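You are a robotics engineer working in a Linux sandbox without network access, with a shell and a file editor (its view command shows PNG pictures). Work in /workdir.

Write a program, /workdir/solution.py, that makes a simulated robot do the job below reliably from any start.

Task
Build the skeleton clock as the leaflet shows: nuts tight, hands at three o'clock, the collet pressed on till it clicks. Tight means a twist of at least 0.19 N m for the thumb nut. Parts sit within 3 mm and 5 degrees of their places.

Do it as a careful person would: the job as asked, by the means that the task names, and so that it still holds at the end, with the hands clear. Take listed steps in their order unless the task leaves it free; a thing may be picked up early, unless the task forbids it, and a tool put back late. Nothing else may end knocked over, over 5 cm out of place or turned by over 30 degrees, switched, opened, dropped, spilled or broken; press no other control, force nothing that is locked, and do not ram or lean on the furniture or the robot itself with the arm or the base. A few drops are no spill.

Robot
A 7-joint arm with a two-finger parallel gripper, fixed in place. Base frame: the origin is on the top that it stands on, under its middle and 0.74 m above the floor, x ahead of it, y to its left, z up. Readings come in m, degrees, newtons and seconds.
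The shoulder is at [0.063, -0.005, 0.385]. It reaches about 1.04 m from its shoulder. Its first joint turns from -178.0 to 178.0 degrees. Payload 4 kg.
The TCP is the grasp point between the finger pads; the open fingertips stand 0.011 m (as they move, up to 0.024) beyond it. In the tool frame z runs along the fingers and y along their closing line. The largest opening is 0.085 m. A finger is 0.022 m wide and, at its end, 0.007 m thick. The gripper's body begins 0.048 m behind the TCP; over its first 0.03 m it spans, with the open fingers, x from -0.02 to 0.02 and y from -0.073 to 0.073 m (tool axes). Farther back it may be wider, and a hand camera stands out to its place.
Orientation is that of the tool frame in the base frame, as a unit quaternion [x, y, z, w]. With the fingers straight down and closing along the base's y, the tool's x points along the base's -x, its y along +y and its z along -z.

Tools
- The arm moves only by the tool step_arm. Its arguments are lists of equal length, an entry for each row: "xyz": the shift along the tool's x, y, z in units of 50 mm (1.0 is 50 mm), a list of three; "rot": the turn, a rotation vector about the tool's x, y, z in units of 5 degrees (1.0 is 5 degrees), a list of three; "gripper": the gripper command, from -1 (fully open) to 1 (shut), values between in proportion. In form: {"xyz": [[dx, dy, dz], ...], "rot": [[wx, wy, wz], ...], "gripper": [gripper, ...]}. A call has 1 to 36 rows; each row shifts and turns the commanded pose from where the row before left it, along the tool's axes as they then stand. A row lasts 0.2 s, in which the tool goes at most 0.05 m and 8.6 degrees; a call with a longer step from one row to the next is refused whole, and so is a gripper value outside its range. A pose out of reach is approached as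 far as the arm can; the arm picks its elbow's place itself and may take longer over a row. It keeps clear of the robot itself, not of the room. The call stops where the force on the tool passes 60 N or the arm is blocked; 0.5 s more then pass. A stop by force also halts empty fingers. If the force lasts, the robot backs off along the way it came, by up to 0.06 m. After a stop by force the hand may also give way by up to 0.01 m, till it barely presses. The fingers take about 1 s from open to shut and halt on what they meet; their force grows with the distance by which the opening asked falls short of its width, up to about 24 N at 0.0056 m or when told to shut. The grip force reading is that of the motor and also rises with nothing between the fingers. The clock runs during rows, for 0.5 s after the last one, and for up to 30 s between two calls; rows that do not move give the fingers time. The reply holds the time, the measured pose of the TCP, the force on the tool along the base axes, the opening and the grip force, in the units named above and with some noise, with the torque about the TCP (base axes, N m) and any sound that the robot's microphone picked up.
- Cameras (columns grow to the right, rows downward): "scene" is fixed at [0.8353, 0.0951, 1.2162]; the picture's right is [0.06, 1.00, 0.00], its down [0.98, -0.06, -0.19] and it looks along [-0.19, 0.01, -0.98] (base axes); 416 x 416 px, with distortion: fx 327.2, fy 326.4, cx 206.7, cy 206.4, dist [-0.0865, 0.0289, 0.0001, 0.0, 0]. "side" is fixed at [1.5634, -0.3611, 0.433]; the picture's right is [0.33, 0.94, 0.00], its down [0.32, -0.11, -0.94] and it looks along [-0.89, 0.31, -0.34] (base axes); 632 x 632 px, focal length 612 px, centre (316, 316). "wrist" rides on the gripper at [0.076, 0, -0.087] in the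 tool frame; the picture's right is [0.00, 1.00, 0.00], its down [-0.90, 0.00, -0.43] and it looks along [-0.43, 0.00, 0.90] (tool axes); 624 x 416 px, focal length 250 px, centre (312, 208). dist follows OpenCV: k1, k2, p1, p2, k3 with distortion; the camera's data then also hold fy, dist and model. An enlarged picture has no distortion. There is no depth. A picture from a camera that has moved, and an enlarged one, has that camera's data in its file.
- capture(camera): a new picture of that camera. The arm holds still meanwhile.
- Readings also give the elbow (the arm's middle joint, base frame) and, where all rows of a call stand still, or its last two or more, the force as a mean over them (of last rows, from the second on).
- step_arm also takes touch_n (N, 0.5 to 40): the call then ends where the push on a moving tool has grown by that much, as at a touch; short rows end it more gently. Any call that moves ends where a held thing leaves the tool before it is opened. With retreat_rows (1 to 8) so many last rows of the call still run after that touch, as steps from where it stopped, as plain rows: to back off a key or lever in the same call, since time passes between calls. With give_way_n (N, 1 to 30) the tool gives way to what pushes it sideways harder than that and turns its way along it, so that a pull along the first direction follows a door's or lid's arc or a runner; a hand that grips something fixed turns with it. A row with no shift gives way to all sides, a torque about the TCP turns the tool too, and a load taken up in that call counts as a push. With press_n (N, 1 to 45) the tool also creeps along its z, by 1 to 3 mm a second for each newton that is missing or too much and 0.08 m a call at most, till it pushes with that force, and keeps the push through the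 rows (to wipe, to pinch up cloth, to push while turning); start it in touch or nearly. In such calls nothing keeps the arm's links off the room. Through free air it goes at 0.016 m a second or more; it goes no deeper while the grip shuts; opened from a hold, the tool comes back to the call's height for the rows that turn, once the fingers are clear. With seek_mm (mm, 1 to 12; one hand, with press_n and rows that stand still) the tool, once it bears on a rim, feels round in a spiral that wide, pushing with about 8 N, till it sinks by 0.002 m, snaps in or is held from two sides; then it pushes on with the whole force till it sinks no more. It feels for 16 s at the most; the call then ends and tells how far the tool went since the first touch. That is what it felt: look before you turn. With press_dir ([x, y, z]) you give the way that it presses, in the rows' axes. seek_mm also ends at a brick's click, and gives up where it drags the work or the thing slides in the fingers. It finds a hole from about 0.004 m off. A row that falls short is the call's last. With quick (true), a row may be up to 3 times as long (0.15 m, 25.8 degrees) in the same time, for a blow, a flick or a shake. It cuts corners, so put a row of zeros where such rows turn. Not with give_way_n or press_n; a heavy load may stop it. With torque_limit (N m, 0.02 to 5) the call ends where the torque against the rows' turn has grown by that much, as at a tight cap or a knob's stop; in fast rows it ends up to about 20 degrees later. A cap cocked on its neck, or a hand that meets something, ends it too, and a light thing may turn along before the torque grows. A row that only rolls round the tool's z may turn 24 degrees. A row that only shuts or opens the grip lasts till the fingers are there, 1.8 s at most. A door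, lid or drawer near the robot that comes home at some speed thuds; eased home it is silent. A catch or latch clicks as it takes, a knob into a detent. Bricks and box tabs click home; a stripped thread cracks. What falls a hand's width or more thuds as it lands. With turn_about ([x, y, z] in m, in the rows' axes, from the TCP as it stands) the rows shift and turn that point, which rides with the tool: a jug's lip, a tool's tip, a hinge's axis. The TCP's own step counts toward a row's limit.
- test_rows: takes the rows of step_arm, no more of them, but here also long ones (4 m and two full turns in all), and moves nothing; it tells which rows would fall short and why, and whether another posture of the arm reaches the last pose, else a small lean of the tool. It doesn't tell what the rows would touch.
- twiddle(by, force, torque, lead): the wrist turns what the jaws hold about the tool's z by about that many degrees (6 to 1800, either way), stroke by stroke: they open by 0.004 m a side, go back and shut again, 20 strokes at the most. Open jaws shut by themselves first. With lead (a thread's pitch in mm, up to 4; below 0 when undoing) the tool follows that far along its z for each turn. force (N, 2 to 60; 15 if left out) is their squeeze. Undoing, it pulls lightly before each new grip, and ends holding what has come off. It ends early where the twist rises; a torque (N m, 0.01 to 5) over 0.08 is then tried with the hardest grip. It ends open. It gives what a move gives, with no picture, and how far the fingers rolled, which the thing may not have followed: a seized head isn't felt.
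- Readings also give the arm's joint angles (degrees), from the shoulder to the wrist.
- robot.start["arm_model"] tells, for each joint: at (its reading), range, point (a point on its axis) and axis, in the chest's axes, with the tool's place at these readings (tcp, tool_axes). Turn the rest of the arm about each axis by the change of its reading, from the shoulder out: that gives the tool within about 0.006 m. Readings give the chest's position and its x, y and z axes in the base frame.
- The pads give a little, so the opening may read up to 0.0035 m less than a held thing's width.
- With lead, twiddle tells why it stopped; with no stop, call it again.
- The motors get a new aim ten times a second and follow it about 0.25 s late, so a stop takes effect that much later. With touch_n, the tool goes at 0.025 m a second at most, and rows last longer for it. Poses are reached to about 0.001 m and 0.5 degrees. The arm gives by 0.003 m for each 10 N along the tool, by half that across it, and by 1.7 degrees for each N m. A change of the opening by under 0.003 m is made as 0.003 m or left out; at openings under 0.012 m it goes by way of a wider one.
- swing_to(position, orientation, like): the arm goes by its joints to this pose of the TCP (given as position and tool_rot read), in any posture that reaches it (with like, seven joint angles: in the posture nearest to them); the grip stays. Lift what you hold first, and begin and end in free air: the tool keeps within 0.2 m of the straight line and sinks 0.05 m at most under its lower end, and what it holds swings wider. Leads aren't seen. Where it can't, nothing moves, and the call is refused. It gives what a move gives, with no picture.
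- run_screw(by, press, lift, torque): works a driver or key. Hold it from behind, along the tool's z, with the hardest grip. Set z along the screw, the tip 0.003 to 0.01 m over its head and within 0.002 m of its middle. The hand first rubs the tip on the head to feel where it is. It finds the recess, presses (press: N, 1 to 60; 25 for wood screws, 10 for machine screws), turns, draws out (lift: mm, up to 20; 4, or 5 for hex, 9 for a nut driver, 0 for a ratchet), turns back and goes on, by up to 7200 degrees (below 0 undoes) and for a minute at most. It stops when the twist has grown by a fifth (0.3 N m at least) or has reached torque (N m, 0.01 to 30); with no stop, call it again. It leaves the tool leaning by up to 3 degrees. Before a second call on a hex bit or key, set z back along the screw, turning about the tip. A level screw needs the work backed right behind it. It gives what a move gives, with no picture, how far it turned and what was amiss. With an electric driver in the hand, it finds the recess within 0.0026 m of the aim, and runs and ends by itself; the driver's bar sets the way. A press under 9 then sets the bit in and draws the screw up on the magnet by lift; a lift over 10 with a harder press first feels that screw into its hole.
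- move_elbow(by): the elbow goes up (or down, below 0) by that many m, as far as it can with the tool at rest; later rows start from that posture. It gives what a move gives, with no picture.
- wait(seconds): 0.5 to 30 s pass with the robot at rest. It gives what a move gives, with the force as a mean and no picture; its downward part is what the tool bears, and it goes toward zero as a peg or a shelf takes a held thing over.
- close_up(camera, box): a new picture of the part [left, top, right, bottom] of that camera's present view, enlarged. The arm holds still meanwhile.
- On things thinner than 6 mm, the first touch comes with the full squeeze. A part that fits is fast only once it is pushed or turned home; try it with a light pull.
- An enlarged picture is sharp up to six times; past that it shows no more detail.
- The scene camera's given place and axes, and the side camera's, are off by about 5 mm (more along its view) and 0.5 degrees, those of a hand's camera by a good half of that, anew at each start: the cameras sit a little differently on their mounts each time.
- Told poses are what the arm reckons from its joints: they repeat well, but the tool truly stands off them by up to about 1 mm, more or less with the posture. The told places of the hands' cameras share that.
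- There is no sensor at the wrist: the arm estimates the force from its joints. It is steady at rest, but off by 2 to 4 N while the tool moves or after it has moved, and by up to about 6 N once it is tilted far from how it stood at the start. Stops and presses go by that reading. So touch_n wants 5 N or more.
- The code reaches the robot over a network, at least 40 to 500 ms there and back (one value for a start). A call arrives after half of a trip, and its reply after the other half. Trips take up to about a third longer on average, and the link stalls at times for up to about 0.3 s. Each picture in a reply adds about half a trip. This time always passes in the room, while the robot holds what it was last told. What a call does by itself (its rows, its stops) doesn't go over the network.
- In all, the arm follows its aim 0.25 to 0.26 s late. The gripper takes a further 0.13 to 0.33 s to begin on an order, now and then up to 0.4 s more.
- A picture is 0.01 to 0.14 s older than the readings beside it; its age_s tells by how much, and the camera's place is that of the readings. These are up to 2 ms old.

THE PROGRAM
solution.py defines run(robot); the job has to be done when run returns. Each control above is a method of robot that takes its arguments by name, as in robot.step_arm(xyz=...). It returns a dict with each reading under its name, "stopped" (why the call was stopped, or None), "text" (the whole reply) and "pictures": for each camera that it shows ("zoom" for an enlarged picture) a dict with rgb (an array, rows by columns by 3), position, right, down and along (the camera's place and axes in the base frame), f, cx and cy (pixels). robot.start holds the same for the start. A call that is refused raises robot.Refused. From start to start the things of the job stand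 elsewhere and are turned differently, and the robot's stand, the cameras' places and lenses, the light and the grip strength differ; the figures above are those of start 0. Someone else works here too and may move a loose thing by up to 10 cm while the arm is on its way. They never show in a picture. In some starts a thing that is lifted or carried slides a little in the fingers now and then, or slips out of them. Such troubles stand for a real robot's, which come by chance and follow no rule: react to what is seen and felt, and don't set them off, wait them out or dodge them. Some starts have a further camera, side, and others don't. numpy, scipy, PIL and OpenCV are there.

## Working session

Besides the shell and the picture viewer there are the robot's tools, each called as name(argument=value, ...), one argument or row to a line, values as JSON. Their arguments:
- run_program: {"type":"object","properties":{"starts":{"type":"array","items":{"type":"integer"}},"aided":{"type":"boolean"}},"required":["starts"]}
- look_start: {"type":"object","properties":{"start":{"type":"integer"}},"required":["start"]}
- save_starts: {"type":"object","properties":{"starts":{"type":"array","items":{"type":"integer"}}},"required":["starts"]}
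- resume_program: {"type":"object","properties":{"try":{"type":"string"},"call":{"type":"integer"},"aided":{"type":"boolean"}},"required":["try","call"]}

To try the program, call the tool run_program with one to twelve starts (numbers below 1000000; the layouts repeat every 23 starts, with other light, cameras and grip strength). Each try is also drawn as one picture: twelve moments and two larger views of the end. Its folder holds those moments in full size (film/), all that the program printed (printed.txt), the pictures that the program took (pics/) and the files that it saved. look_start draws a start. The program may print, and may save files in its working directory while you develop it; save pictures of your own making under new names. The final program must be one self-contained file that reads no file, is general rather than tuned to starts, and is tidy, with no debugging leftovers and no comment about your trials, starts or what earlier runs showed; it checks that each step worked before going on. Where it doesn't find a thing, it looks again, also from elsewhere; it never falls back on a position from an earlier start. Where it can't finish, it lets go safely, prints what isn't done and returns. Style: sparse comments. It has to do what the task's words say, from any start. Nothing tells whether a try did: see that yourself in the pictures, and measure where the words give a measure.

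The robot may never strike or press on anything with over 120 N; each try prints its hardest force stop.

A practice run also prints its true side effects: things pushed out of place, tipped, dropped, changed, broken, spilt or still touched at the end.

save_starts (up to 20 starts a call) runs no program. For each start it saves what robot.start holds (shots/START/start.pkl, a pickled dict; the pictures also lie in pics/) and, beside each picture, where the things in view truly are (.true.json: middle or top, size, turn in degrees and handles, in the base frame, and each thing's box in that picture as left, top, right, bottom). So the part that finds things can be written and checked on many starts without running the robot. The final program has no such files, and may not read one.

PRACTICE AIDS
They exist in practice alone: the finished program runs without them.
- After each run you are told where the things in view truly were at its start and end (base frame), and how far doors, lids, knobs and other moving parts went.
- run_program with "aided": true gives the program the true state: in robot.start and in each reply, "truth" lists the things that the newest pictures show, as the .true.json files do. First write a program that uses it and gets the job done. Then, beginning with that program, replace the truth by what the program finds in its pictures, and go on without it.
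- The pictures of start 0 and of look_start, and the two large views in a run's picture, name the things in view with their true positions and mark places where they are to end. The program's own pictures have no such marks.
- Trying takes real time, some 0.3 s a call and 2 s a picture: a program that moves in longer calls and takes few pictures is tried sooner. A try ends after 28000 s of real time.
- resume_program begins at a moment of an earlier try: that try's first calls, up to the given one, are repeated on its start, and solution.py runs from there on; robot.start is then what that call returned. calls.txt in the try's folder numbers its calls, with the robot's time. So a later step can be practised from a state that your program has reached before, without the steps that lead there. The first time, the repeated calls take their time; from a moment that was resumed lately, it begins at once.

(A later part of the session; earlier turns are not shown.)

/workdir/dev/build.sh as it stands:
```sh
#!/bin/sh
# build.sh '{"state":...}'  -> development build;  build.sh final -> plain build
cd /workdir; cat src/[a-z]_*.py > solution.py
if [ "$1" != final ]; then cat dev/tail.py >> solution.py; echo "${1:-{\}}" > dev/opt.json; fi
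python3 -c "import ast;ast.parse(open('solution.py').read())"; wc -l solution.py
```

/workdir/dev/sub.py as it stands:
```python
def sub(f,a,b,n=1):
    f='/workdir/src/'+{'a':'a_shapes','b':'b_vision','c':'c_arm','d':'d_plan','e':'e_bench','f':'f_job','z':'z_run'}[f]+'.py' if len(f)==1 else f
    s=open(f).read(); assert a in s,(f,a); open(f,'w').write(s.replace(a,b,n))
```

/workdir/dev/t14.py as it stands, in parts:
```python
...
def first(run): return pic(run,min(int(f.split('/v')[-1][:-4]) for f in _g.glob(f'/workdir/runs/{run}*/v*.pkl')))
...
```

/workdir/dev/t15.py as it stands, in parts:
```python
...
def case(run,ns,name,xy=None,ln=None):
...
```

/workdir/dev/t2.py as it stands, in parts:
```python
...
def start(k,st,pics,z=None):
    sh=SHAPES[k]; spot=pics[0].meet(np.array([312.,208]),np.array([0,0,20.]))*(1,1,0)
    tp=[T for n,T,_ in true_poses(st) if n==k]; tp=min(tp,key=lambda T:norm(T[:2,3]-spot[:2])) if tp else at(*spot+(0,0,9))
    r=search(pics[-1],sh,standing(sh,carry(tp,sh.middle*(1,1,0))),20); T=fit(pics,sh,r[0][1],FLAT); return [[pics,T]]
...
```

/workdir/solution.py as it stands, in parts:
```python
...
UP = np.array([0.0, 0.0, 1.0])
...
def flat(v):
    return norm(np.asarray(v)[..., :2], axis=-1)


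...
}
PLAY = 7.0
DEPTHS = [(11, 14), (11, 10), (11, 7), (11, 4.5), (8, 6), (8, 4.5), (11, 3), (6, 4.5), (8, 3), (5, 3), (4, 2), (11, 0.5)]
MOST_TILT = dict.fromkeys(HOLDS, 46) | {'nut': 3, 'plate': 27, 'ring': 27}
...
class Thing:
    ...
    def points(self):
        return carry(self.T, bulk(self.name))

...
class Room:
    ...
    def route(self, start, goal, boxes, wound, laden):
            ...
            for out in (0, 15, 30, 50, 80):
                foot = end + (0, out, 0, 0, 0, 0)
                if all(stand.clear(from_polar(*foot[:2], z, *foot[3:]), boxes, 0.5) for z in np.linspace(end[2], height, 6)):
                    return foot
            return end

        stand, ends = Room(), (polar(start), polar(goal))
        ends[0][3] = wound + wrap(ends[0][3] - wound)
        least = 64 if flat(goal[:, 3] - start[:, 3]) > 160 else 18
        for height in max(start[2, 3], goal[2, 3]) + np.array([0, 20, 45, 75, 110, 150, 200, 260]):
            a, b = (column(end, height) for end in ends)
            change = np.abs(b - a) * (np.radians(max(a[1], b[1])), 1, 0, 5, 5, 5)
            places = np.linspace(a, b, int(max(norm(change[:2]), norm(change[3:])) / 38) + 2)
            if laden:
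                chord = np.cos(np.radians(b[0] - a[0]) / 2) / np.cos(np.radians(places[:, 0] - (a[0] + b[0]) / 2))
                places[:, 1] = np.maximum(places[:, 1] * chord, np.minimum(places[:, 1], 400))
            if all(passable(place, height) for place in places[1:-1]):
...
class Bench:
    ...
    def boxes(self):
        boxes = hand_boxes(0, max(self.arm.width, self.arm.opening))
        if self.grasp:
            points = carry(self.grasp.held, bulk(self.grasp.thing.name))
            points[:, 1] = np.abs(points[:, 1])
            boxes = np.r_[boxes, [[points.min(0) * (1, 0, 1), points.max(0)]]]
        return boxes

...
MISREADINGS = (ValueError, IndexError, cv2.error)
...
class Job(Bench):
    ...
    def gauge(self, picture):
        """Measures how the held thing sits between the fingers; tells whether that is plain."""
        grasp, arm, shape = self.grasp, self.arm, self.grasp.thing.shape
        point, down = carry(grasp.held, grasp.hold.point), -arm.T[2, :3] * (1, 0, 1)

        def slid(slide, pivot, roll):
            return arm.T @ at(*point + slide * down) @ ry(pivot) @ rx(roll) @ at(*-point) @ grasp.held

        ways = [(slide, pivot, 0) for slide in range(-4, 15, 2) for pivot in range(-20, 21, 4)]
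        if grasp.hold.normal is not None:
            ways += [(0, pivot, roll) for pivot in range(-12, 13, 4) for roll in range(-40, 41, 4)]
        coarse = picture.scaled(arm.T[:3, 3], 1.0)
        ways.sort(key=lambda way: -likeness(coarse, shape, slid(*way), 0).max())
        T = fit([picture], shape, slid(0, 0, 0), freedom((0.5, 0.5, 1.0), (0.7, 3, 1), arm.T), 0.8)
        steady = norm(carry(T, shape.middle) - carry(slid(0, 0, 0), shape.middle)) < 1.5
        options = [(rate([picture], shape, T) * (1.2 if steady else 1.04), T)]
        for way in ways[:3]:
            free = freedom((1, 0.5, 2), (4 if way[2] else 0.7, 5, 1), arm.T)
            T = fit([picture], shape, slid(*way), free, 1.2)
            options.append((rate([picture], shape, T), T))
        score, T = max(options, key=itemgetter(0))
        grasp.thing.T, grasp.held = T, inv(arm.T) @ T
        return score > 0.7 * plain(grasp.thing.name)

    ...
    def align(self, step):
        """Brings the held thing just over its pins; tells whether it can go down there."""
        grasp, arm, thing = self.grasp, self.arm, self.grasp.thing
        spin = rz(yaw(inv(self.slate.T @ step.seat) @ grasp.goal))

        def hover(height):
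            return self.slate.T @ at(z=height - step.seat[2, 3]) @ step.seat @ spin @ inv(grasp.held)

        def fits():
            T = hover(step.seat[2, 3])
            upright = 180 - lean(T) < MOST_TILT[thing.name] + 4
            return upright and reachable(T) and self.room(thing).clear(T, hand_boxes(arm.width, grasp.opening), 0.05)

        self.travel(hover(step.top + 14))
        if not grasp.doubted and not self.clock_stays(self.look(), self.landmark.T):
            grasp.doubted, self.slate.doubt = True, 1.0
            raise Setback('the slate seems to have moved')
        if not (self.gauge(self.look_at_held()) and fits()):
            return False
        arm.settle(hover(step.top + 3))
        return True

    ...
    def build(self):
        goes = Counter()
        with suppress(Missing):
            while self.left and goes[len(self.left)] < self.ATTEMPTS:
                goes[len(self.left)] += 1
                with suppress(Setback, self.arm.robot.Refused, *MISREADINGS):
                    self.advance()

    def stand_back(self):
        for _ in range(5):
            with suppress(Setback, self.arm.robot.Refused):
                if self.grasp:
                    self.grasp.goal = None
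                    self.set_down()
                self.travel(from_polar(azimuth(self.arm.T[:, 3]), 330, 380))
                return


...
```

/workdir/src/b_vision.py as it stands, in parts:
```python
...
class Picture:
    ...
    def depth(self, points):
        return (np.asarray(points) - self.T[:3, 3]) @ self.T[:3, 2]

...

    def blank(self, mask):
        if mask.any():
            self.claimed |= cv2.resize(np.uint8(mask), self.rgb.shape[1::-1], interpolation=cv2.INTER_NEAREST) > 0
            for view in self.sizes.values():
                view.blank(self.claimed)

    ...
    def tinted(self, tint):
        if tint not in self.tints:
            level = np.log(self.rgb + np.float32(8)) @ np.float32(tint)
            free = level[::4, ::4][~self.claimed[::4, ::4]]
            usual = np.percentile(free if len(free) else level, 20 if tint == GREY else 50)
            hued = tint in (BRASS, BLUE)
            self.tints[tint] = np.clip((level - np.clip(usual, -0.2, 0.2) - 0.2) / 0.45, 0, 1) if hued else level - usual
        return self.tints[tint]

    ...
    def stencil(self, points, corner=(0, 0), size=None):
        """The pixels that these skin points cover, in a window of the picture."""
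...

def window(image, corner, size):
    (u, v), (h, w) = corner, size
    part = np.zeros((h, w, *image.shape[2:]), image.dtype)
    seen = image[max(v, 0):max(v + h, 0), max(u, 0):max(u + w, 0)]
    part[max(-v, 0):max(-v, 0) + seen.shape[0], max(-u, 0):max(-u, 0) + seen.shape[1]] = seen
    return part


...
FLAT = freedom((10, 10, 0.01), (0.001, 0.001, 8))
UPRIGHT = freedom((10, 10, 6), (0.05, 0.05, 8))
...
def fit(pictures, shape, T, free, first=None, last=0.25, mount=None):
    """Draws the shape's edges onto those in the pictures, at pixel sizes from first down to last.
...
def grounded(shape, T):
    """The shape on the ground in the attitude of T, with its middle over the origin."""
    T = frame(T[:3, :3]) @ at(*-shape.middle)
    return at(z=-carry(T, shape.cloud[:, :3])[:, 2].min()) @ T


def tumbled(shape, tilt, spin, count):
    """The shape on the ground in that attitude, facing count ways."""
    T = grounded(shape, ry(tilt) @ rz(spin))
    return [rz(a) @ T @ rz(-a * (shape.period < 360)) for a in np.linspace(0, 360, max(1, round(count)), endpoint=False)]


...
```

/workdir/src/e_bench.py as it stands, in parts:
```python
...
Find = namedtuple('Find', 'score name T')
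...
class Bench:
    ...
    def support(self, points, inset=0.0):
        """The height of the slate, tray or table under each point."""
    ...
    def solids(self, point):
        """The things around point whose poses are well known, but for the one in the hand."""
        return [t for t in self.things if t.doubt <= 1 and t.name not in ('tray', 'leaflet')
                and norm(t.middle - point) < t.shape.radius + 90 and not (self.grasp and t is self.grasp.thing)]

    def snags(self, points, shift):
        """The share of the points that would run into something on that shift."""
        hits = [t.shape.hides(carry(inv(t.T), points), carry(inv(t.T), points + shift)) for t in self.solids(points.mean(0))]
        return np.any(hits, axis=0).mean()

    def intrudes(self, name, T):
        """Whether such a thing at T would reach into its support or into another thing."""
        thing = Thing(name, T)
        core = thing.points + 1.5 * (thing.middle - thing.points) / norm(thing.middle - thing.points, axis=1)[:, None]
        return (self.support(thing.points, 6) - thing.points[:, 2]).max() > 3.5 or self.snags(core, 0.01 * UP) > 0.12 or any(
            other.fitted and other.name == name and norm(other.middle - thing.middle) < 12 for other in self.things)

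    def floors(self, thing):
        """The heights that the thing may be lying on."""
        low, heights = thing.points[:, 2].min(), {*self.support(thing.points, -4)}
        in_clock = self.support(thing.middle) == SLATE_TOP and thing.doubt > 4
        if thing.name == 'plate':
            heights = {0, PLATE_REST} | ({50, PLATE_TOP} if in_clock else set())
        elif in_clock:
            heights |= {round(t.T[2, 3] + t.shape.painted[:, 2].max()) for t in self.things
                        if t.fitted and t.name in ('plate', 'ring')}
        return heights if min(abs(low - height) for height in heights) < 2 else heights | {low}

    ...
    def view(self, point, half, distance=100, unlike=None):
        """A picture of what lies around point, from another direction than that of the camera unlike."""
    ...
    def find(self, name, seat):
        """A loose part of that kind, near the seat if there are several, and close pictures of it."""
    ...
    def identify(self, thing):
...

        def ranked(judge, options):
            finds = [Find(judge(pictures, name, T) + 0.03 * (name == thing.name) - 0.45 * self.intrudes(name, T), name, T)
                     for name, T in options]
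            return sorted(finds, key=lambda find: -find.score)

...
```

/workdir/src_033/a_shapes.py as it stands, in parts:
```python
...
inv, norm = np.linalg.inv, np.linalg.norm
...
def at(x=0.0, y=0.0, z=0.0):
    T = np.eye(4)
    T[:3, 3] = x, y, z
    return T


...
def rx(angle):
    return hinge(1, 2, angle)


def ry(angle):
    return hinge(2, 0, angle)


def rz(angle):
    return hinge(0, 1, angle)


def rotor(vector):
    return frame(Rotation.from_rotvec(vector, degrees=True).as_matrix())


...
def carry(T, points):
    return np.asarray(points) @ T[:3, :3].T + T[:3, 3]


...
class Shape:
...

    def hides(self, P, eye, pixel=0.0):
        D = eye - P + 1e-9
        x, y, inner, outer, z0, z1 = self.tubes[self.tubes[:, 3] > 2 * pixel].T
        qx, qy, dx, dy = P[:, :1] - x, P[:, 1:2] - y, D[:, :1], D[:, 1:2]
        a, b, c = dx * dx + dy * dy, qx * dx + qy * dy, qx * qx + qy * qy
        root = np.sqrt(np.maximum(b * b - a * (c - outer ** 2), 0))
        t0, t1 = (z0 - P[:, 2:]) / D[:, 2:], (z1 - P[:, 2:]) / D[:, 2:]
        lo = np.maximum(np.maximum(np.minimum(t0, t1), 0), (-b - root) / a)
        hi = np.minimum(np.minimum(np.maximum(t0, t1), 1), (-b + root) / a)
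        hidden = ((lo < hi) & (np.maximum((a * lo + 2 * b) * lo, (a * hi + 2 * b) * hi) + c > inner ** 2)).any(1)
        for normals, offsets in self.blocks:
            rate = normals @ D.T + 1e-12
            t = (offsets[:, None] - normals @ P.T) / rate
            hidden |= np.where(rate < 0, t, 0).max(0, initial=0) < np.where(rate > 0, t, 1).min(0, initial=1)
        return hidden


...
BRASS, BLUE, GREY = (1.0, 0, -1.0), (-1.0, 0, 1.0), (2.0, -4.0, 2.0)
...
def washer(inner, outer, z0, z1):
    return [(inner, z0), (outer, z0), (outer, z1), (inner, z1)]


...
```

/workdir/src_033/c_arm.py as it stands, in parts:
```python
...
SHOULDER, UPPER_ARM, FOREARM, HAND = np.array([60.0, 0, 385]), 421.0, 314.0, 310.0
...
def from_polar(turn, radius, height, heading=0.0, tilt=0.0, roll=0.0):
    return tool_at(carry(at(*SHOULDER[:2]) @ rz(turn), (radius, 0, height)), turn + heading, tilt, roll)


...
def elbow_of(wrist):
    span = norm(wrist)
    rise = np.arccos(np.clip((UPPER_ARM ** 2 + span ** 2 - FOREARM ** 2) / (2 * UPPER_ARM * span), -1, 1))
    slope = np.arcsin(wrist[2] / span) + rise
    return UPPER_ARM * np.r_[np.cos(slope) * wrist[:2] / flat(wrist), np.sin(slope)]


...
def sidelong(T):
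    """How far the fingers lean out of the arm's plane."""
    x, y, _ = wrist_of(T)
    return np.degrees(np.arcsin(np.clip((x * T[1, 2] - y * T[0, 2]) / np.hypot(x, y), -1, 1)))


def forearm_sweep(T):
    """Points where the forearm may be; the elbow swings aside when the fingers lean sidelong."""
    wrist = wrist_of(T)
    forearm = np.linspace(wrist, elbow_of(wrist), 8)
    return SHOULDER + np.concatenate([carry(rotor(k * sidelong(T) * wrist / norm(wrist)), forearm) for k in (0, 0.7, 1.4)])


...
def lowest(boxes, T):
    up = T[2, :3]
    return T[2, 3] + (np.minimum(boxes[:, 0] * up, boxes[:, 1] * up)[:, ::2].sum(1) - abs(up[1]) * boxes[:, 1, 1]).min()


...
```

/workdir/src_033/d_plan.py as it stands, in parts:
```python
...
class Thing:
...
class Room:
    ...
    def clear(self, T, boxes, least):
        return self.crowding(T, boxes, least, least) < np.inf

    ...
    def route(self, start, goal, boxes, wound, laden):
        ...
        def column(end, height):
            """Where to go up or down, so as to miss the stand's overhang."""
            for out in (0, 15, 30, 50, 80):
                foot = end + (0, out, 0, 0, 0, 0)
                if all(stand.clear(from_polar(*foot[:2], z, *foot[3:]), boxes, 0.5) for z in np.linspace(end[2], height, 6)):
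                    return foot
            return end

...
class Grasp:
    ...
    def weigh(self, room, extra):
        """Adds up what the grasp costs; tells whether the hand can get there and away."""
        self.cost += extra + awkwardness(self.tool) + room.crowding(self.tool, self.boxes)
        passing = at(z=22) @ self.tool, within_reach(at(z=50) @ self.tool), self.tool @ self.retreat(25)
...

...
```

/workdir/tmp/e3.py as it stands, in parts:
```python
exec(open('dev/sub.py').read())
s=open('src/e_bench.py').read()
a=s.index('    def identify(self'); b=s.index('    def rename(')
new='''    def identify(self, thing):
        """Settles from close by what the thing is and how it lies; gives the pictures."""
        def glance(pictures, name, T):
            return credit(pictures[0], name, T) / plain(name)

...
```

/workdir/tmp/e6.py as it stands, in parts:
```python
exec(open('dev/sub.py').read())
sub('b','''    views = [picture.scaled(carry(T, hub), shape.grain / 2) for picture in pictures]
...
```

```bash
cd /workdir; cat > tmp/e7.py <<'EOF'
exec(open('dev/sub.py').read())
sub('f','hover(step.top + 14)','hover(step.top + SLIDE + 3)')
sub('f','for slide in range(-4, 15, 2)','for slide in range(-4, SLIDE + 1, 2)')
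sub('d','PLAY = 7.0\n','PLAY, SLIDE = 7.0, 16  # room between the open fingers and a thing, and below one that may slide in them\n')
sub('e','[[points.min(0) * (1, 0, 1), points.max(0)]]]','[[points.min(0) * (1, 0, 1), points.max(0) + SLIDE / 2 * UP]]]')
sub('d',"least = 64 if flat(goal[:, 3] - start[:, 3]) > 160 else 18","least = (64 if flat(goal[:, 3] - start[:, 3]) > 160 else 18) - SLIDE / 2 * laden")
sub('f','''            with suppress(Setback, self.arm.robot.Refused):
                if self.grasp:''','''            with suppress(Setback, self.arm.robot.Refused, *MISREADINGS):
                if self.grasp:''')
EOF
python3 tmp/e7.py; dev/build.sh final; awk 'length>120{print FILENAME":"FNR": "length": "$0}' src/*.py | sed 's/src.//' ; python3 - <<'EOF'
import ast,re,collections
s=open('/workdir/solution.py').read(); t=ast.parse(s)
names=collections.Counter(re.findall(r'[A-Za-z_]\w*',s))
defs=[n.name for n in ast.walk(t) if isinstance(n,(ast.FunctionDef,ast.ClassDef))]+[a.asname or a.name for n in ast.walk(t) if isinstance(n,(ast.Import,ast.ImportFrom)) for a in n.names]+[n.id for n in ast.walk(t) if isinstance(n,ast.Name) and isinstance(n.ctx,ast.Store)]+[n.attr for n in ast.walk(t) if isinstance(n,ast.Attribute) and isinstance(n.ctx,ast.Store)]
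print([d for d in set(defs) if names[d]<2])
EOF
```

```text
2218 solution.py
a_shapes.py:326: 124:     profile = [(3.1, 1), (4.1, 0), (6.1, 0), (6.7, 0.6), *washer(6.7, 12.4, 3, 11.1), (6.1, 11.7), (4.1, 11.7), (3.1, 10.7)]
b_vision.py:61: 132:         self.blank(cv2.dilate(view.stencil(carry(T, shape.cloud[:, :3])), np.ones((5, 5) if shape.pitch < 3 else (2, 2), np.uint8)))
b_vision.py:100: 121:             self.tints[tint] = np.clip((level - np.clip(usual, -0.2, 0.2) - 0.2) / 0.45, 0, 1) if hued else level - usual
b_vision.py:172: 121:         within, around = (cv2.matchTemplate(window(view.coloured, *area), mask, cv2.TM_CCORR) for mask in (inside, halo))
b_vision.py:234: 123:                     g = np.c_[normals * view.f, -(normals * (uv - view.centre)).sum(1)] @ R.T / view.depth(points)[:, None]
b_vision.py:266: 121:     return [rz(a) @ T @ rz(-a * (shape.period < 360)) for a in np.linspace(0, 360, max(1, round(count)), endpoint=False)]
b_vision.py:454: 127:     return max((fit([picture], shape, T, FLAT, shape.grain * coarse, 0.5) for T in poses), key=partial(rate, [picture], shape))
b_vision.py:471: 121:         T = max(T, fit(pictures, shape, T @ at(z=14.1) @ rx(180), UPRIGHT, 0.5), key=partial(sharpness, pictures, shape))
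b_vision.py:518: 129:     return [cv2.resize(mask, picture.rgb.shape[1::-1], interpolation=cv2.INTER_NEAREST) > 0 for mask in (alike & within, within)]
c_arm.py:79: 123:     return SHOULDER + np.concatenate([carry(rotor(k * sidelong(T) * wrist / norm(wrist)), forearm) for k in (0, 0.7, 1.4)])
d_plan.py:5: 121: # A place to pinch: its middle, its width, how far the fingers may pass it (0 in a mere grab), its faces' normal if flat.
d_plan.py:28: 121: DEPTHS = [(11, 14), (11, 10), (11, 7), (11, 4.5), (8, 6), (8, 4.5), (11, 3), (6, 4.5), (8, 3), (5, 3), (4, 2), (11, 0.5)]
d_plan.py:125: 125:                 if all(stand.clear(from_polar(*foot[:2], z, *foot[3:]), boxes, 0.5) for z in np.linspace(end[2], height, 6)):
d_plan.py:242: 124:                 if lowest(grasp.boxes, tool) > points[:, 2].min() + 1 and grasp.weigh(room, 2 / caught + grasp.opening / 6):
e_bench.py:83: 125:         hits = [t.shape.hides(carry(inv(t.T), points), carry(inv(t.T), points + shift)) for t in self.solids(points.mean(0))]
e_bench.py:90: 125:         return (self.support(thing.points, 6) - thing.points[:, 2]).max() > 3.5 or self.snags(core, 0.01 * UP) > 0.12 or any(
e_bench.py:245: 122:         grid = np.array([from_polar(a, r, 0)[:3, 3] for r in range(300, 701, 20) for a in np.arange(-120, 121, 1200 / r)])
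e_bench.py:379: 122:             finds = [Find(judge(pictures, name, T) + 0.03 * (name == thing.name) - 0.45 * self.intrudes(name, T), name, T)
[]
```

```bash
cd /workdir; cat > tmp/e8.py <<'EOF'
exec(open('dev/sub.py').read())
sub('a','''    profile = [(3.1, 1), (4.1, 0), (6.1, 0), (6.7, 0.6), *washer(6.7, 12.4, 3, 11.1), (6.1, 11.7), (4.1, 11.7), (3.1, 10.7)]
''','''    foot, top = [(3.1, 1), (4.1, 0), (6.1, 0), (6.7, 0.6)], [(6.1, 11.7), (4.1, 11.7), (3.1, 10.7)]
    profile = foot + washer(6.7, 12.4, 3, 11.1) + top
''')
sub('b','''        self.blank(cv2.dilate(view.stencil(carry(T, shape.cloud[:, :3])), np.ones((5, 5) if shape.pitch < 3 else (2, 2), np.uint8)))
''','''        self.blank(cv2.dilate(view.stencil(carry(T, shape.cloud[:, :3])), square(5 if shape.pitch < 3 else 2)))
''')
sub('b','''            hued = tint in (BRASS, BLUE)
            self.tints[tint] = np.clip((level - np.clip(usual, -0.2, 0.2) - 0.2) / 0.45, 0, 1) if hued else level - usual
''','''            share = np.clip((level - np.clip(usual, -0.2, 0.2) - 0.2) / 0.45, 0, 1)
            self.tints[tint] = share if tint in (BRASS, BLUE) else level - usual
''')
sub('b','''        within, around = (cv2.matchTemplate(window(view.coloured, *area), mask, cv2.TM_CCORR) for mask in (inside, halo))
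''','''        coloured = window(view.coloured, *area)
        within, around = (cv2.matchTemplate(coloured, mask, cv2.TM_CCORR) for mask in (inside, halo))
''')
sub('b','''                    g = np.c_[normals * view.f, -(normals * (uv - view.centre)).sum(1)] @ R.T / view.depth(points)[:, None]
''','''                    g = np.c_[normals * view.f, -(normals * (uv - view.centre)).sum(1)] @ R.T
                    g /= view.depth(points)[:, None]
''')
sub('b','''    T = grounded(shape, ry(tilt) @ rz(spin))
    return [rz(a) @ T @ rz(-a * (shape.period < 360)) for a in np.linspace(0, 360, max(1, round(count)), endpoint=False)]
''','''    T, facings = grounded(shape, ry(tilt) @ rz(spin)), np.linspace(0, 360, max(1, round(count)), endpoint=False)
    return [rz(a) @ T @ rz(-a * (shape.period < 360)) for a in facings]
''')
sub('b','''    return max((fit([picture], shape, T, FLAT, shape.grain * coarse, 0.5) for T in poses), key=partial(rate, [picture], shape))
''','''    poses = [fit([picture], shape, T, FLAT, shape.grain * coarse, 0.5) for T in poses]
    return max(poses, key=partial(rate, [picture], shape))
''')
sub('b','''        T = max(T, fit(pictures, shape, T @ at(z=14.1) @ rx(180), UPRIGHT, 0.5), key=partial(sharpness, pictures, shape))
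''','''        other_way_up = fit(pictures, shape, T @ at(z=14.1) @ rx(180), UPRIGHT, 0.5)
        T = max(T, other_way_up, key=partial(sharpness, pictures, shape))
''')
sub('b','''    return [cv2.resize(mask, picture.rgb.shape[1::-1], interpolation=cv2.INTER_NEAREST) > 0 for mask in (alike & within, within)]''',
'''    return picture.resized(alike & within), picture.resized(within)''')
sub('b','''    def blank(self, mask):
        if mask.any():
            self.claimed |= cv2.resize(np.uint8(mask), self.rgb.shape[1::-1], interpolation=cv2.INTER_NEAREST) > 0
''','''    def resized(self, mask):
        return cv2.resize(np.uint8(mask), self.rgb.shape[1::-1], interpolation=cv2.INTER_NEAREST) > 0

    def blank(self, mask):
        if mask.any():
            self.claimed |= self.resized(mask)
''')
import re
s=open('src/b_vision.py').read(); s=re.sub(r'np\.ones\(\((\d+), \1\), np\.uint8\)',r'square(\1)',s)
s=s.replace('def window(image','def square(size):\n    return np.ones((size, size), np.uint8)\n\n\ndef window(image'); open('src/b_vision.py','w').write(s)
sub('c','''    forearm = np.linspace(wrist, elbow_of(wrist), 8)
    return SHOULDER + np.concatenate([carry(rotor(k * sidelong(T) * wrist / norm(wrist)), forearm) for k in (0, 0.7, 1.4)])
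''','''    forearm, turn = np.linspace(wrist, elbow_of(wrist), 8), sidelong(T) * wrist / norm(wrist)
    return SHOULDER + np.concatenate([carry(rotor(k * turn), forearm) for k in (0, 0.7, 1.4)])
''')
sub('d',"# A place to pinch: its middle, its width, how far the fingers may pass it (0 in a mere grab), its faces' normal if flat.","# A place to pinch: middle, width, how far the fingers may pass it (0 in a mere grab), and its faces' normal if flat.")
sub('d','''DEPTHS = [(11, 14), (11, 10), (11, 7), (11, 4.5), (8, 6), (8, 4.5), (11, 3), (6, 4.5), (8, 3), (5, 3), (4, 2), (11, 0.5)]
''','''# How far a pad's edge and its tip may pass the middle of a hold, the firmest first.
DEPTHS = [(11, 14), (11, 10), (11, 7), (11, 4.5), (8, 6), (8, 4.5),
          (11, 3), (6, 4.5), (8, 3), (5, 3), (4, 2), (11, 0.5)]
''')
sub('d','''                foot = end + (0, out, 0, 0, 0, 0)
                if all(stand.clear(from_polar(*foot[:2], z, *foot[3:]), boxes, 0.5) for z in np.linspace(end[2], height, 6)):
''','''                foot, heights = end + (0, out, 0, 0, 0, 0), np.linspace(end[2], height, 6)
                if all(stand.clear(from_polar(*foot[:2], z, *foot[3:]), boxes, 0.5) for z in heights):
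''')
sub('d','''                if lowest(grasp.boxes, tool) > points[:, 2].min() + 1 and grasp.weigh(room, 2 / caught + grasp.opening / 6):
''','''                above_floor = lowest(grasp.boxes, tool) > points[:, 2].min() + 1
                if above_floor and grasp.weigh(room, 2 / caught + grasp.opening / 6):
''')
s=open('src/e_bench.py').read(); a=s.index('    def snags('); b=s.index('    def floors(')
s=s[:a]+'''    def intrudes(self, name, T):
        """Whether such a thing at T would reach into its support or into another thing."""
        thing = Thing(name, T)
        inward = thing.middle - thing.points
        core = thing.points + 1.5 * inward / norm(inward, axis=1)[:, None]
        inside = [t.shape.holds(carry(inv(t.T), core)) for t in self.solids(thing.middle)]
        sunk = (self.support(thing.points, 6) - thing.points[:, 2]).max() > 3.5
        taken = any(t.fitted and t.name == name and norm(t.middle - thing.middle) < 12 for t in self.things)
        return sunk or taken or np.any(inside, axis=0).mean() > 0.12

'''+s[b:]; open('src/e_bench.py','w').write(s)
sub('a','''    def hides(self, P, eye, pixel=0.0):
''','''    def holds(self, P):
        return self.hides(P, P + 0.01 * UP)

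    def hides(self, P, eye, pixel=0.0):
''')
sub('e','''        grid = np.array([from_polar(a, r, 0)[:3, 3] for r in range(300, 701, 20) for a in np.arange(-120, 121, 1200 / r)])
''','''        grid = np.array([from_polar(turn, r, 0)[:3, 3] for r in range(300, 701, 20)
                         for turn in np.arange(-120, 121, 1200 / r)])
''')
sub('e','''            finds = [Find(judge(pictures, name, T) + 0.03 * (name == thing.name) - 0.45 * self.intrudes(name, T), name, T)
                     for name, T in options]
            return sorted(finds, key=lambda find: -find.score)
''','''            finds = [Find(judge(pictures, name, T) + bias(name, T), name, T) for name, T in options]
            return sorted(finds, key=lambda find: -find.score)
''')
sub('e','''        def ranked(judge, options):
''','''        def bias(name, T):
            return 0.03 * (name == thing.name) - 0.45 * self.intrudes(name, T)

        def ranked(judge, options):
''')
EOF
python3 tmp/e8.py; dev/build.sh final; awk 'length>120{print FILENAME":"FNR": "length}' src/*.py; cat > tmp/t3.py <<'EOF'
__name__='x'; exec(open('dev/t15.py').read())
case('033_start100',(285,287),'bell'); case('028_start70',(482,484),'collet'); case('032_start104',(290,292),'nut')
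EOF
python3 tmp/t3.py; timeout 200 python3 dev/t17.py 034_start105:10 2>&1 | tail -5 | cut -c1-400; ls runs/034_start105/v1*.pkl | head -3
```

```text
2237 solution.py
00 (285, 287) bell 20s ok bell [459.5  -1.9  39.3] lean 27 low 15.7 merit 1.41 2
70 (482, 484) collet 3s ok collet [ 479.8 -357.8    6.7] lean 180 low 0.1 merit 1.49 2
04 (290, 292) nut 17s ok nut [423.5 -51.9  73.8] lean 0 low 67.9 merit 1.12 2
034_start105:10
   fallen pass escape gear:0.86/0@905,239 bell:1.03/164@640,-182 pillar:0.74/93@200,-80 MISSING []
   62s slate [537. -72.] 45.1 true [(array([542., -61.]), np.float64(45.0))] missing [] hints [(250, -641), (126, -243), (270, 508), (-53, -381), (521, 151), (1077, 196)]
runs/034_start105/v10.pkl
runs/034_start105/v100.pkl
runs/034_start105/v103.pkl
```

```bash
cd /workdir; rm -rf src_035; cp -r src src_035; dev/build.sh '{}'
```

```text
2356 solution.py
```

run_program(
  starts=[110,111,112,113,114,115,116,117],
)

```text
start 110: the program ran to its end; ended at 1827 s after 494 calls; force stops 0; side effects: none; picture: runs/035_start110/film.png
truly, at the start (base frame, m): slate clock back middle [0.596, -0.128, 0.054], turned -152.0 degrees; clock pillar middle [0.246, -0.088, 0.024], turned 63.0 degrees; clock pillar middle [0.406, -0.342, 0.033], turned 38.0 degrees; clock pillar middle [0.361, -0.124, 0.033], turned 45.0 degrees; clock pillar middle [0.491, -0.281, 0.033], turned -175.0 degrees; spring barrel middle [0.628, 0.129, 0.033], turned 45.0 degrees; large copper gear middle [0.695, 0.062, 0.033], turned 45.0 degrees; small brass gear middle [0.752, -0.009, 0.033], turned 45.0 degrees; steel escape gear middle [0.965, 0.194, 0.024], turned 158.0 degrees; pallet anchor middle [0.793, 0.077, 0.033], turned 45.0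 degrees; pierced clock plate middle [0.294, -0.291, 0.023], turned 45.0 degrees; clock bell middle [0.198, -0.455, 0.014], turned 14.0 degrees; chapter ring middle [0.749, 0.212, 0.015], turned 45.0 degrees; hour hand middle [0.917, -0.012, 0.005], turned -55.0 degrees; minute hand middle [0.892, 0.141, 0.014], turned 45.0 degrees; thumb nut middle [0.425, -0.272, 0.015], turned -135.0 degrees
truly, at the end (base frame, m): slate clock back middle [0.596, -0.128, 0.054], turned -152.0 degrees; clock pillar middle [0.491, -0.052, 0.04], turned 136.0 degrees; clock pillar middle [0.569, -0.203, 0.04], turned 51.0 degrees; clock pillar middle [0.594, 0.002, 0.04], turned 87.0 degrees; clock pillar middle [0.672, -0.148, 0.04], turned -163.0 degrees; spring barrel middle [0.559, -0.057, 0.04], turned 27.0 degrees; large copper gear middle [0.579, -0.096, 0.04], turned 25.0 degrees; small brass gear middle [0.572, -0.134, 0.04], turned -2.0 degrees; steel escape gear middle [0.605, -0.144, 0.04], turned 143.0 degrees; pallet anchor middle [0.617, -0.169, 0.04], turned -152.0 degrees; pierced clock plate middle [0.581, -0.101, 0.066], turned -152.0 degrees; clock bell middle [0.645, -0.22, 0.05], turned 56.0 degrees; chapter ring middle [0.579, -0.096, 0.073], turned -152.0 degrees; hour hand middle [0.565, -0.103, 0.084], turned 118.0 degrees; minute hand middle [0.592, -0.12, 0.093], turned -152.0 degrees; thumb nut middle [0.593, 0.002, 0.074], turned -127.0 degrees

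start 111: the program ran to its end; ended at 2017 s after 499 calls; force stops 0; side effects: none; picture: runs/035_start111/film.png
truly, at the start (base frame, m): slate clock back middle [0.494, -0.057, 0.054], turned 45.0 degrees; clock pillar middle [0.171, -0.118, 0.024], turned -89.0 degrees; clock pillar middle [0.386, -0.337, 0.033], turned -161.0 degrees; clock pillar middle [0.291, -0.094, 0.033], turned -13.0 degrees; clock pillar middle [0.37, -0.133, 0.033], turned 46.0 degrees; spring barrel middle [0.593, 0.164, 0.033], turned 45.0 degrees; large copper gear middle [0.677, 0.093, 0.033], turned -169.0 degrees; small brass gear middle [0.738, 0.016, 0.033], turned 47.0 degrees; steel escape gear middle [0.956, 0.212, 0.024], turned -143.0 degrees; pallet anchor middle [0.757, 0.111, 0.033], turned 137.0 degrees; pierced clock plate middle [0.254, -0.252, 0.023], turned 46.0 degrees; clock bell middle [0.346, -0.387, 0.023], turned 46.0 degrees; chapter ring middle [0.714, 0.248, 0.015], turned 45.0 degrees; hour hand middle [0.867, 0.062, 0.014], turned -63.0 degrees; minute hand middle [0.857, 0.176, 0.014], turned 45.0 degrees; thumb nut middle [0.386, -0.232, 0.015], turned -134.0 degrees
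truly, at the end (base frame, m): slate clock back middle [0.494, -0.057, 0.054], turned 45.0 degrees; clock pillar middle [0.617, -0.098, 0.04], turned -45.0 degrees; clock pillar middle [0.536, -0.18, 0.04], turned -145.0 degrees; clock pillar middle [0.497, 0.022, 0.04], turned 33.0 degrees; clock pillar middle [0.416, -0.06, 0.04], turned 75.0 degrees; spring barrel middle [0.551, -0.113, 0.04], turned 14.0 degrees; large copper gear middle [0.52, -0.082, 0.04], turned -171.0 degrees; small brass gear middle [0.516, -0.044, 0.04], turned 14.0 degrees; steel escape gear middle [0.481, -0.043, 0.04], turned -131.0 degrees; pallet anchor middle [0.463, -0.025, 0.04], turned 45.0 degrees; pierced clock plate middle [0.517, -0.079, 0.066], turned 45.0 degrees; clock bell middle [0.421, 0.017, 0.05], turned 120.0 degrees; chapter ring middle [0.52, -0.082, 0.073], turned 45.0 degrees; hour hand middle [0.531, -0.071, 0.084], turned -45.0 degrees; minute hand middle [0.502, -0.064, 0.093], turned 45.0 degrees; thumb nut middle [0.498, 0.022, 0.074], turned -134.0 degrees

start 112: the program ran to its end; ended at 1613 s after 428 calls; force stops 0; side effects: none; picture: runs/035_start112/film.png
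truly, at the start (base frame, m): slate clock back middle [0.544, -0.076, 0.054], turned 44.0 degrees; clock pillar middle [0.161, -0.228, 0.024], turned 52.0 degrees; clock pillar middle [0.314, -0.245, 0.033], turned 149.0 degrees; clock pillar middle [0.203, -0.128, 0.024], turned 38.0 degrees; clock pillar middle [0.392, -0.252, 0.033], turned -23.0 degrees; spring barrel middle [0.593, 0.093, 0.033], turned 45.0 degrees; large copper gear middle [0.658, 0.003, 0.033], turned -147.0 degrees; small brass gear middle [0.716, -0.044, 0.033], turned 45.0 degrees; steel escape gear middle [0.852, 0.039, 0.033], turned -10.0 degrees; pallet anchor middle [0.77, 0.086, 0.033], turned 62.0 degrees; pierced clock plate middle [0.258, -0.326, 0.023], turned 45.0 degrees; clock bell middle [0.349, -0.462, 0.023], turned 45.0 degrees; chapter ring middle [0.714, 0.177, 0.015], turned 45.0 degrees; hour hand middle [0.851, -0.054, 0.005], turned -114.0 degrees; minute hand middle [0.857, 0.105, 0.014], turned 45.0 degrees; thumb nut middle [0.397, -0.325, 0.015], turned -34.0 degrees
truly, at the end (base frame, m): slate clock back middle [0.544, -0.076, 0.054], turned 44.0 degrees; clock pillar middle [0.666, -0.119, 0.04], turned 126.0 degrees; clock pillar middle [0.549, 0.003, 0.04], turned 177.0 degrees; clock pillar middle [0.583, -0.2, 0.04], turned 52.0 degrees; clock pillar middle [0.465, -0.077, 0.04], turned -9.0 degrees; spring barrel middle [0.6, -0.133, 0.04], turned 13.0 degrees; large copper gear middle [0.569, -0.102, 0.04], turned -142.0 degrees; small brass gear middle [0.565, -0.064, 0.04], turned 14.0 degrees; steel escape gear middle [0.532, -0.063, 0.04], turned 0.0 degrees; pallet anchor middle [0.512, -0.043, 0.04], turned 43.0 degrees; pierced clock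 plate middle [0.566, -0.098, 0.066], turned 44.0 degrees; clock bell middle [0.472, -0.001, 0.05], turned 104.0 degrees; chapter ring middle [0.569, -0.102, 0.073], turned 44.0 degrees; hour hand middle [0.581, -0.091, 0.084], turned -46.0 degrees; minute hand middle [0.551, -0.083, 0.094], turned 44.0 degrees; thumb nut middle [0.667, -0.119, 0.074], turned -16.0 degrees

start 113: the program ran to its end; ended at 1647 s after 441 calls; force stops 0; side effects: none; picture: runs/035_start113/film.png
truly, at the start (base frame, m): slate clock back middle [0.537, -0.156, 0.054], turned 50.0 degrees; clock pillar middle [0.266, -0.179, 0.033], turned 122.0 degrees; clock pillar middle [0.365, -0.232, 0.033], turned 172.0 degrees; clock pillar middle [0.162, -0.097, 0.024], turned 161.0 degrees; clock pillar middle [0.384, -0.378, 0.033], turned 102.0 degrees; spring barrel middle [0.593, 0.093, 0.033], turned 45.0 degrees; large copper gear middle [0.66, 0.026, 0.033], turned 45.0 degrees; small brass gear middle [0.716, -0.044, 0.033], turned 45.0 degrees; steel escape gear middle [0.776, -0.115, 0.024], turned -178.0 degrees; pallet anchor middle [0.825, 0.084, 0.033], turned 141.0 degrees; pierced clock plate middle [0.256, -0.324, 0.023], turned 45.0 degrees; clock bell middle [0.345, -0.46, 0.023], turned 45.0 degrees; chapter ring middle [0.74, 0.188, 0.015], turned -45.0 degrees; hour hand middle [0.881, 0.01, 0.016], turned 37.0 degrees; minute hand middle [0.857, 0.105, 0.014], turned 45.0 degrees; thumb nut middle [0.41, -0.315, 0.015], turned -166.0 degrees
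truly, at the end (base frame, m): slate clock back middle [0.537, -0.156, 0.054], turned 50.0 degrees; clock pillar middle [0.533, -0.077, 0.04], turned 172.0 degrees; clock pillar middle [0.459, -0.166, 0.04], turned -153.0 degrees; clock pillar middle [0.664, -0.186, 0.04], turned 105.0 degrees; clock pillar middle [0.589, -0.275, 0.04], turned 107.0 degrees; spring barrel middle [0.599, -0.208, 0.04], turned 21.0 degrees; large copper gear middle [0.566, -0.179, 0.04], turned 20.0 degrees; small brass gear middle [0.557, -0.141, 0.04], turned 35.0 degrees; steel escape gear middle [0.523, -0.144, 0.04], turned -167.0 degrees; pallet anchor middle [0.502, -0.127, 0.04], turned 50.0 degrees; pierced clock plate middle [0.562, -0.175, 0.066], turned 50.0 degrees; clock bell middle [0.458, -0.089, 0.05], turned 94.0 degrees; chapter ring middle [0.565, -0.179, 0.073], turned 50.0 degrees; hour hand middle [0.575, -0.168, 0.084], turned -40.0 degrees; minute hand middle [0.545, -0.162, 0.093], turned 50.0 degrees; thumb nut middle [0.664, -0.186, 0.074], turned -157.0 degrees

start 114: the program ran to its end; ended at 2032 s after 477 calls; force stops 0; side effects: none; picture: runs/035_start114/film.png
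truly, at the start (base frame, m): slate clock back middle [0.535, -0.016, 0.054], turned 43.0 degrees; clock pillar middle [0.234, -0.063, 0.024], turned 57.0 degrees; clock pillar middle [0.4, -0.279, 0.033], turned 114.0 degrees; clock pillar middle [0.333, -0.026, 0.033], turned -67.0 degrees; clock pillar middle [0.411, -0.142, 0.033], turned 148.0 degrees; spring barrel middle [0.628, 0.2, 0.033], turned 45.0 degrees; large copper gear middle [0.695, 0.132, 0.033], turned 45.0 degrees; small brass gear middle [0.752, 0.062, 0.033], turned 45.0 degrees; steel escape gear middle [0.681, 0.023, 0.024], turned -43.0 degrees; pallet anchor middle [0.78, 0.169, 0.033], turned 47.0 degrees; pierced clock plate middle [0.293, -0.22, 0.023], turned 45.0 degrees; clock bell middle [0.384, -0.356, 0.023], turned 45.0 degrees; chapter ring middle [0.753, 0.328, 0.015], turned 43.0 degrees; hour hand middle [0.897, 0.064, 0.005], turned 111.0 degrees; minute hand middle [0.892, 0.211, 0.014], turned 45.0 degrees; thumb nut middle [0.441, -0.209, 0.015], turned 2.0 degrees
truly, at the end (base frame, m): slate clock back middle [0.535, -0.015, 0.054], turned 43.0 degrees; clock pillar middle [0.657, -0.062, 0.04], turned 55.0 degrees; clock pillar middle [0.572, -0.141, 0.04], turned 127.0 degrees; clock pillar middle [0.456, -0.016, 0.04], turned -84.0 degrees; clock pillar middle [0.542, 0.063, 0.04], turned -169.0 degrees; spring barrel middle [0.59, -0.074, 0.04], turned 28.0 degrees; large copper gear middle [0.56, -0.042, 0.04], turned 43.0 degrees; small brass gear middle [0.557, -0.004, 0.04], turned -2.0 degrees; steel escape gear middle [0.523, -0.002, 0.04], turned -16.0 degrees; pallet anchor middle [0.504, 0.018, 0.04], turned 43.0 degrees; pierced clock plate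 middle [0.557, -0.039, 0.066], turned 43.0 degrees; clock bell middle [0.465, 0.061, 0.05], turned 88.0 degrees; chapter ring middle [0.56, -0.042, 0.073], turned 43.0 degrees; hour hand middle [0.572, -0.032, 0.084], turned -48.0 degrees; minute hand middle [0.542, -0.022, 0.094], turned 42.0 degrees; thumb nut middle [0.572, -0.14, 0.074], turned 16.0 degrees

start 115: the program ran to its end; ended at 3307 s after 782 calls; force stops 0; side effects: none; picture: runs/035_start115/film.png
truly, at the start (base frame, m): slate clock back middle [0.554, -0.022, 0.054], turned -50.0 degrees; clock pillar middle [0.584, -0.44, 0.024], turned -165.0 degrees; clock pillar middle [0.649, -0.197, 0.033], turned 81.0 degrees; clock pillar middle [0.581, -0.276, 0.033], turned 97.0 degrees; clock pillar middle [0.742, -0.115, 0.033], turned 7.0 degrees; spring barrel middle [0.331, 0.027, 0.033], turned 135.0 degrees; large copper gear middle [0.398, 0.094, 0.033], turned 135.0 degrees; small brass gear middle [0.478, 0.144, 0.033], turned -124.0 degrees; steel escape gear middle [0.343, 0.392, 0.024], turned -3.0 degrees; pallet anchor middle [0.383, 0.192, 0.033], turned 135.0 degrees; pierced clock plate middle [0.75, -0.308, 0.023], turned 135.0 degrees; clock bell middle [0.989, -0.286, 0.014], turned 8.0 degrees; chapter ring middle [0.247, 0.148, 0.015], turned 135.0 degrees; hour hand middle [0.437, 0.222, 0.014], turned -154.0 degrees; minute hand middle [0.319, 0.291, 0.014], turned 135.0 degrees; thumb nut middle [0.732, -0.176, 0.015], turned -45.0 degrees
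truly, at the end (base frame, m): slate clock back middle [0.632, -0.067, 0.054], turned -67.0 degrees; clock pillar middle [0.548, -0.165, 0.04], turned -169.0 degrees; clock pillar middle [0.704, -0.099, 0.04], turned 111.0 degrees; clock pillar middle [0.502, -0.059, 0.04], turned 90.0 degrees; clock pillar middle [0.659, 0.007, 0.04], turned 0.0 degrees; spring barrel middle [0.558, -0.098, 0.04], turned 81.0 degrees; large copper gear middle [0.598, -0.081, 0.04], turned 117.0 degrees; small brass gear middle [0.636, -0.091, 0.04], turned -173.0 degrees; steel escape gear middle [0.649, -0.06, 0.04], turned -8.0 degrees; pallet anchor middle [0.674, -0.049, 0.04], turned -66.0 degrees; pierced clock plate middle [0.603, -0.079, 0.066], turned -67.0 degrees; clock bell middle [0.727, -0.026, 0.05], turned 81.0 degrees; chapter ring middle [0.247, 0.148, 0.015], turned 135.0 degrees; hour hand middle [0.437, 0.222, 0.014], turned -154.0 degrees; minute hand middle [0.319, 0.291, 0.014], turned 135.0 degrees; thumb nut middle [0.753, -0.21, 0.015], turned -49.0 degrees
Not done: nut, ring, hour hand, minute hand, collet

start 116: the program ran to its end; ended at 745 s after 331 calls; force stops 1, the hardest at 81 N; side effects: skel escape is still touched; picture: runs/035_start116/film.png
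truly, at the start (base frame, m): slate clock back middle [0.526, -0.082, 0.054], turned -127.0 degrees; clock pillar middle [0.193, -0.105, 0.024], turned 7.0 degrees; clock pillar middle [0.351, -0.113, 0.033], turned -127.0 degrees; clock pillar middle [0.294, -0.059, 0.033], turned -130.0 degrees; clock pillar middle [0.443, -0.24, 0.033], turned 42.0 degrees; spring barrel middle [0.594, 0.167, 0.033], turned 47.0 degrees; large copper gear middle [0.645, 0.085, 0.033], turned 114.0 degrees; small brass gear middle [0.721, 0.032, 0.033], turned 47.0 degrees; steel escape gear middle [0.76, -0.076, 0.015], turned -85.0 degrees; pallet anchor middle [0.785, 0.063, 0.033], turned 137.0 degrees; pierced clock plate middle [0.258, -0.255, 0.023], turned 45.0 degrees; clock bell middle [0.349, -0.391, 0.023], turned 45.0 degrees; chapter ring middle [0.713, 0.254, 0.015], turned 47.0 degrees; hour hand middle [0.872, 0.055, 0.005], turned 98.0 degrees; minute hand middle [0.857, 0.186, 0.014], turned 47.0 degrees; thumb nut middle [0.39, -0.237, 0.015], turned -135.0 degrees
truly, at the end (base frame, m): slate clock back middle [0.526, -0.082, 0.054], turned -127.0 degrees; clock pillar middle [0.398, -0.057, 0.04], turned 29.0 degrees; clock pillar middle [0.604, -0.069, 0.04], turned -89.0 degrees; clock pillar middle [0.469, 0.035, 0.04], turned -92.0 degrees; clock pillar middle [0.533, -0.16, 0.04], turned 33.0 degrees; spring barrel middle [0.462, -0.033, 0.04], turned 38.0 degrees; large copper gear middle [0.497, -0.06, 0.04], turned 95.0 degrees; small brass gear middle [0.507, -0.097, 0.04], turned 23.0 degrees; steel escape gear middle [0.497, 0.302, 0.36], turned 7.0 degrees; pallet anchor middle [0.785, 0.063, 0.033], turned 137.0 degrees; pierced clock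 plate middle [0.258, -0.255, 0.023], turned 45.0 degrees; clock bell middle [0.349, -0.391, 0.023], turned 45.0 degrees; chapter ring middle [0.713, 0.254, 0.015], turned 47.0 degrees; hour hand middle [0.872, 0.055, 0.005], turned 98.0 degrees; minute hand middle [0.857, 0.186, 0.014], turned 47.0 degrees; thumb nut middle [0.39, -0.237, 0.015], turned -135.0 degrees
Not done: escape gear, anchor, plate, bell, nut, nut, nut, nut, ring, hour hand, minute hand, collet

start 117: the program ran to its end; ended at 1558 s after 432 calls; force stops 0; side effects: none; picture: runs/035_start117/film.png
truly, at the start (base frame, m): slate clock back middle [0.459, -0.101, 0.054], turned 44.0 degrees; clock pillar middle [0.15, -0.133, 0.024], turned 97.0 degrees; clock pillar middle [0.273, -0.207, 0.033], turned 107.0 degrees; clock pillar middle [0.163, -0.079, 0.024], turned -7.0 degrees; clock pillar middle [0.343, -0.185, 0.033], turned 48.0 degrees; spring barrel middle [0.557, 0.129, 0.033], turned 45.0 degrees; large copper gear middle [0.653, 0.01, 0.033], turned -138.0 degrees; small brass gear middle [0.808, 0.077, 0.033], turned 150.0 degrees; steel escape gear middle [0.534, -0.009, 0.024], turned -49.0 degrees; pallet anchor middle [0.743, 0.041, 0.033], turned 174.0 degrees; pierced clock plate middle [0.232, -0.308, 0.023], turned 48.0 degrees; clock bell middle [0.329, -0.439, 0.023], turned 48.0 degrees; chapter ring middle [0.685, 0.247, 0.015], turned 84.0 degrees; hour hand middle [0.772, -0.024, 0.014], turned 113.0 degrees; minute hand middle [0.821, 0.141, 0.014], turned 45.0 degrees; thumb nut middle [0.351, -0.244, 0.015], turned 132.0 degrees
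truly, at the end (base frame, m): slate clock back middle [0.459, -0.101, 0.054], turned 44.0 degrees; clock pillar middle [0.498, -0.225, 0.04], turned 96.0 degrees; clock pillar middle [0.464, -0.023, 0.04], turned 137.0 degrees; clock pillar middle [0.582, -0.144, 0.04], turned -21.0 degrees; clock pillar middle [0.38, -0.103, 0.04], turned 77.0 degrees; spring barrel middle [0.514, -0.159, 0.04], turned 14.0 degrees; large copper gear middle [0.484, -0.127, 0.04], turned -145.0 degrees; small brass gear middle [0.48, -0.089, 0.04], turned 129.0 degrees; steel escape gear middle [0.446, -0.088, 0.04], turned -74.0 degrees; pallet anchor middle [0.427, -0.069, 0.04], turned 45.0 degrees; pierced clock plate middle [0.481, -0.124, 0.066], turned 44.0 degrees; clock bell middle [0.386, -0.027, 0.05], turned 107.0 degrees; chapter ring middle [0.484, -0.128, 0.073], turned 45.0 degrees; hour hand middle [0.495, -0.116, 0.084], turned -45.0 degrees; minute hand middle [0.466, -0.108, 0.093], turned 44.0 degrees; thumb nut middle [0.38, -0.103, 0.074], turned 106.0 degrees
```

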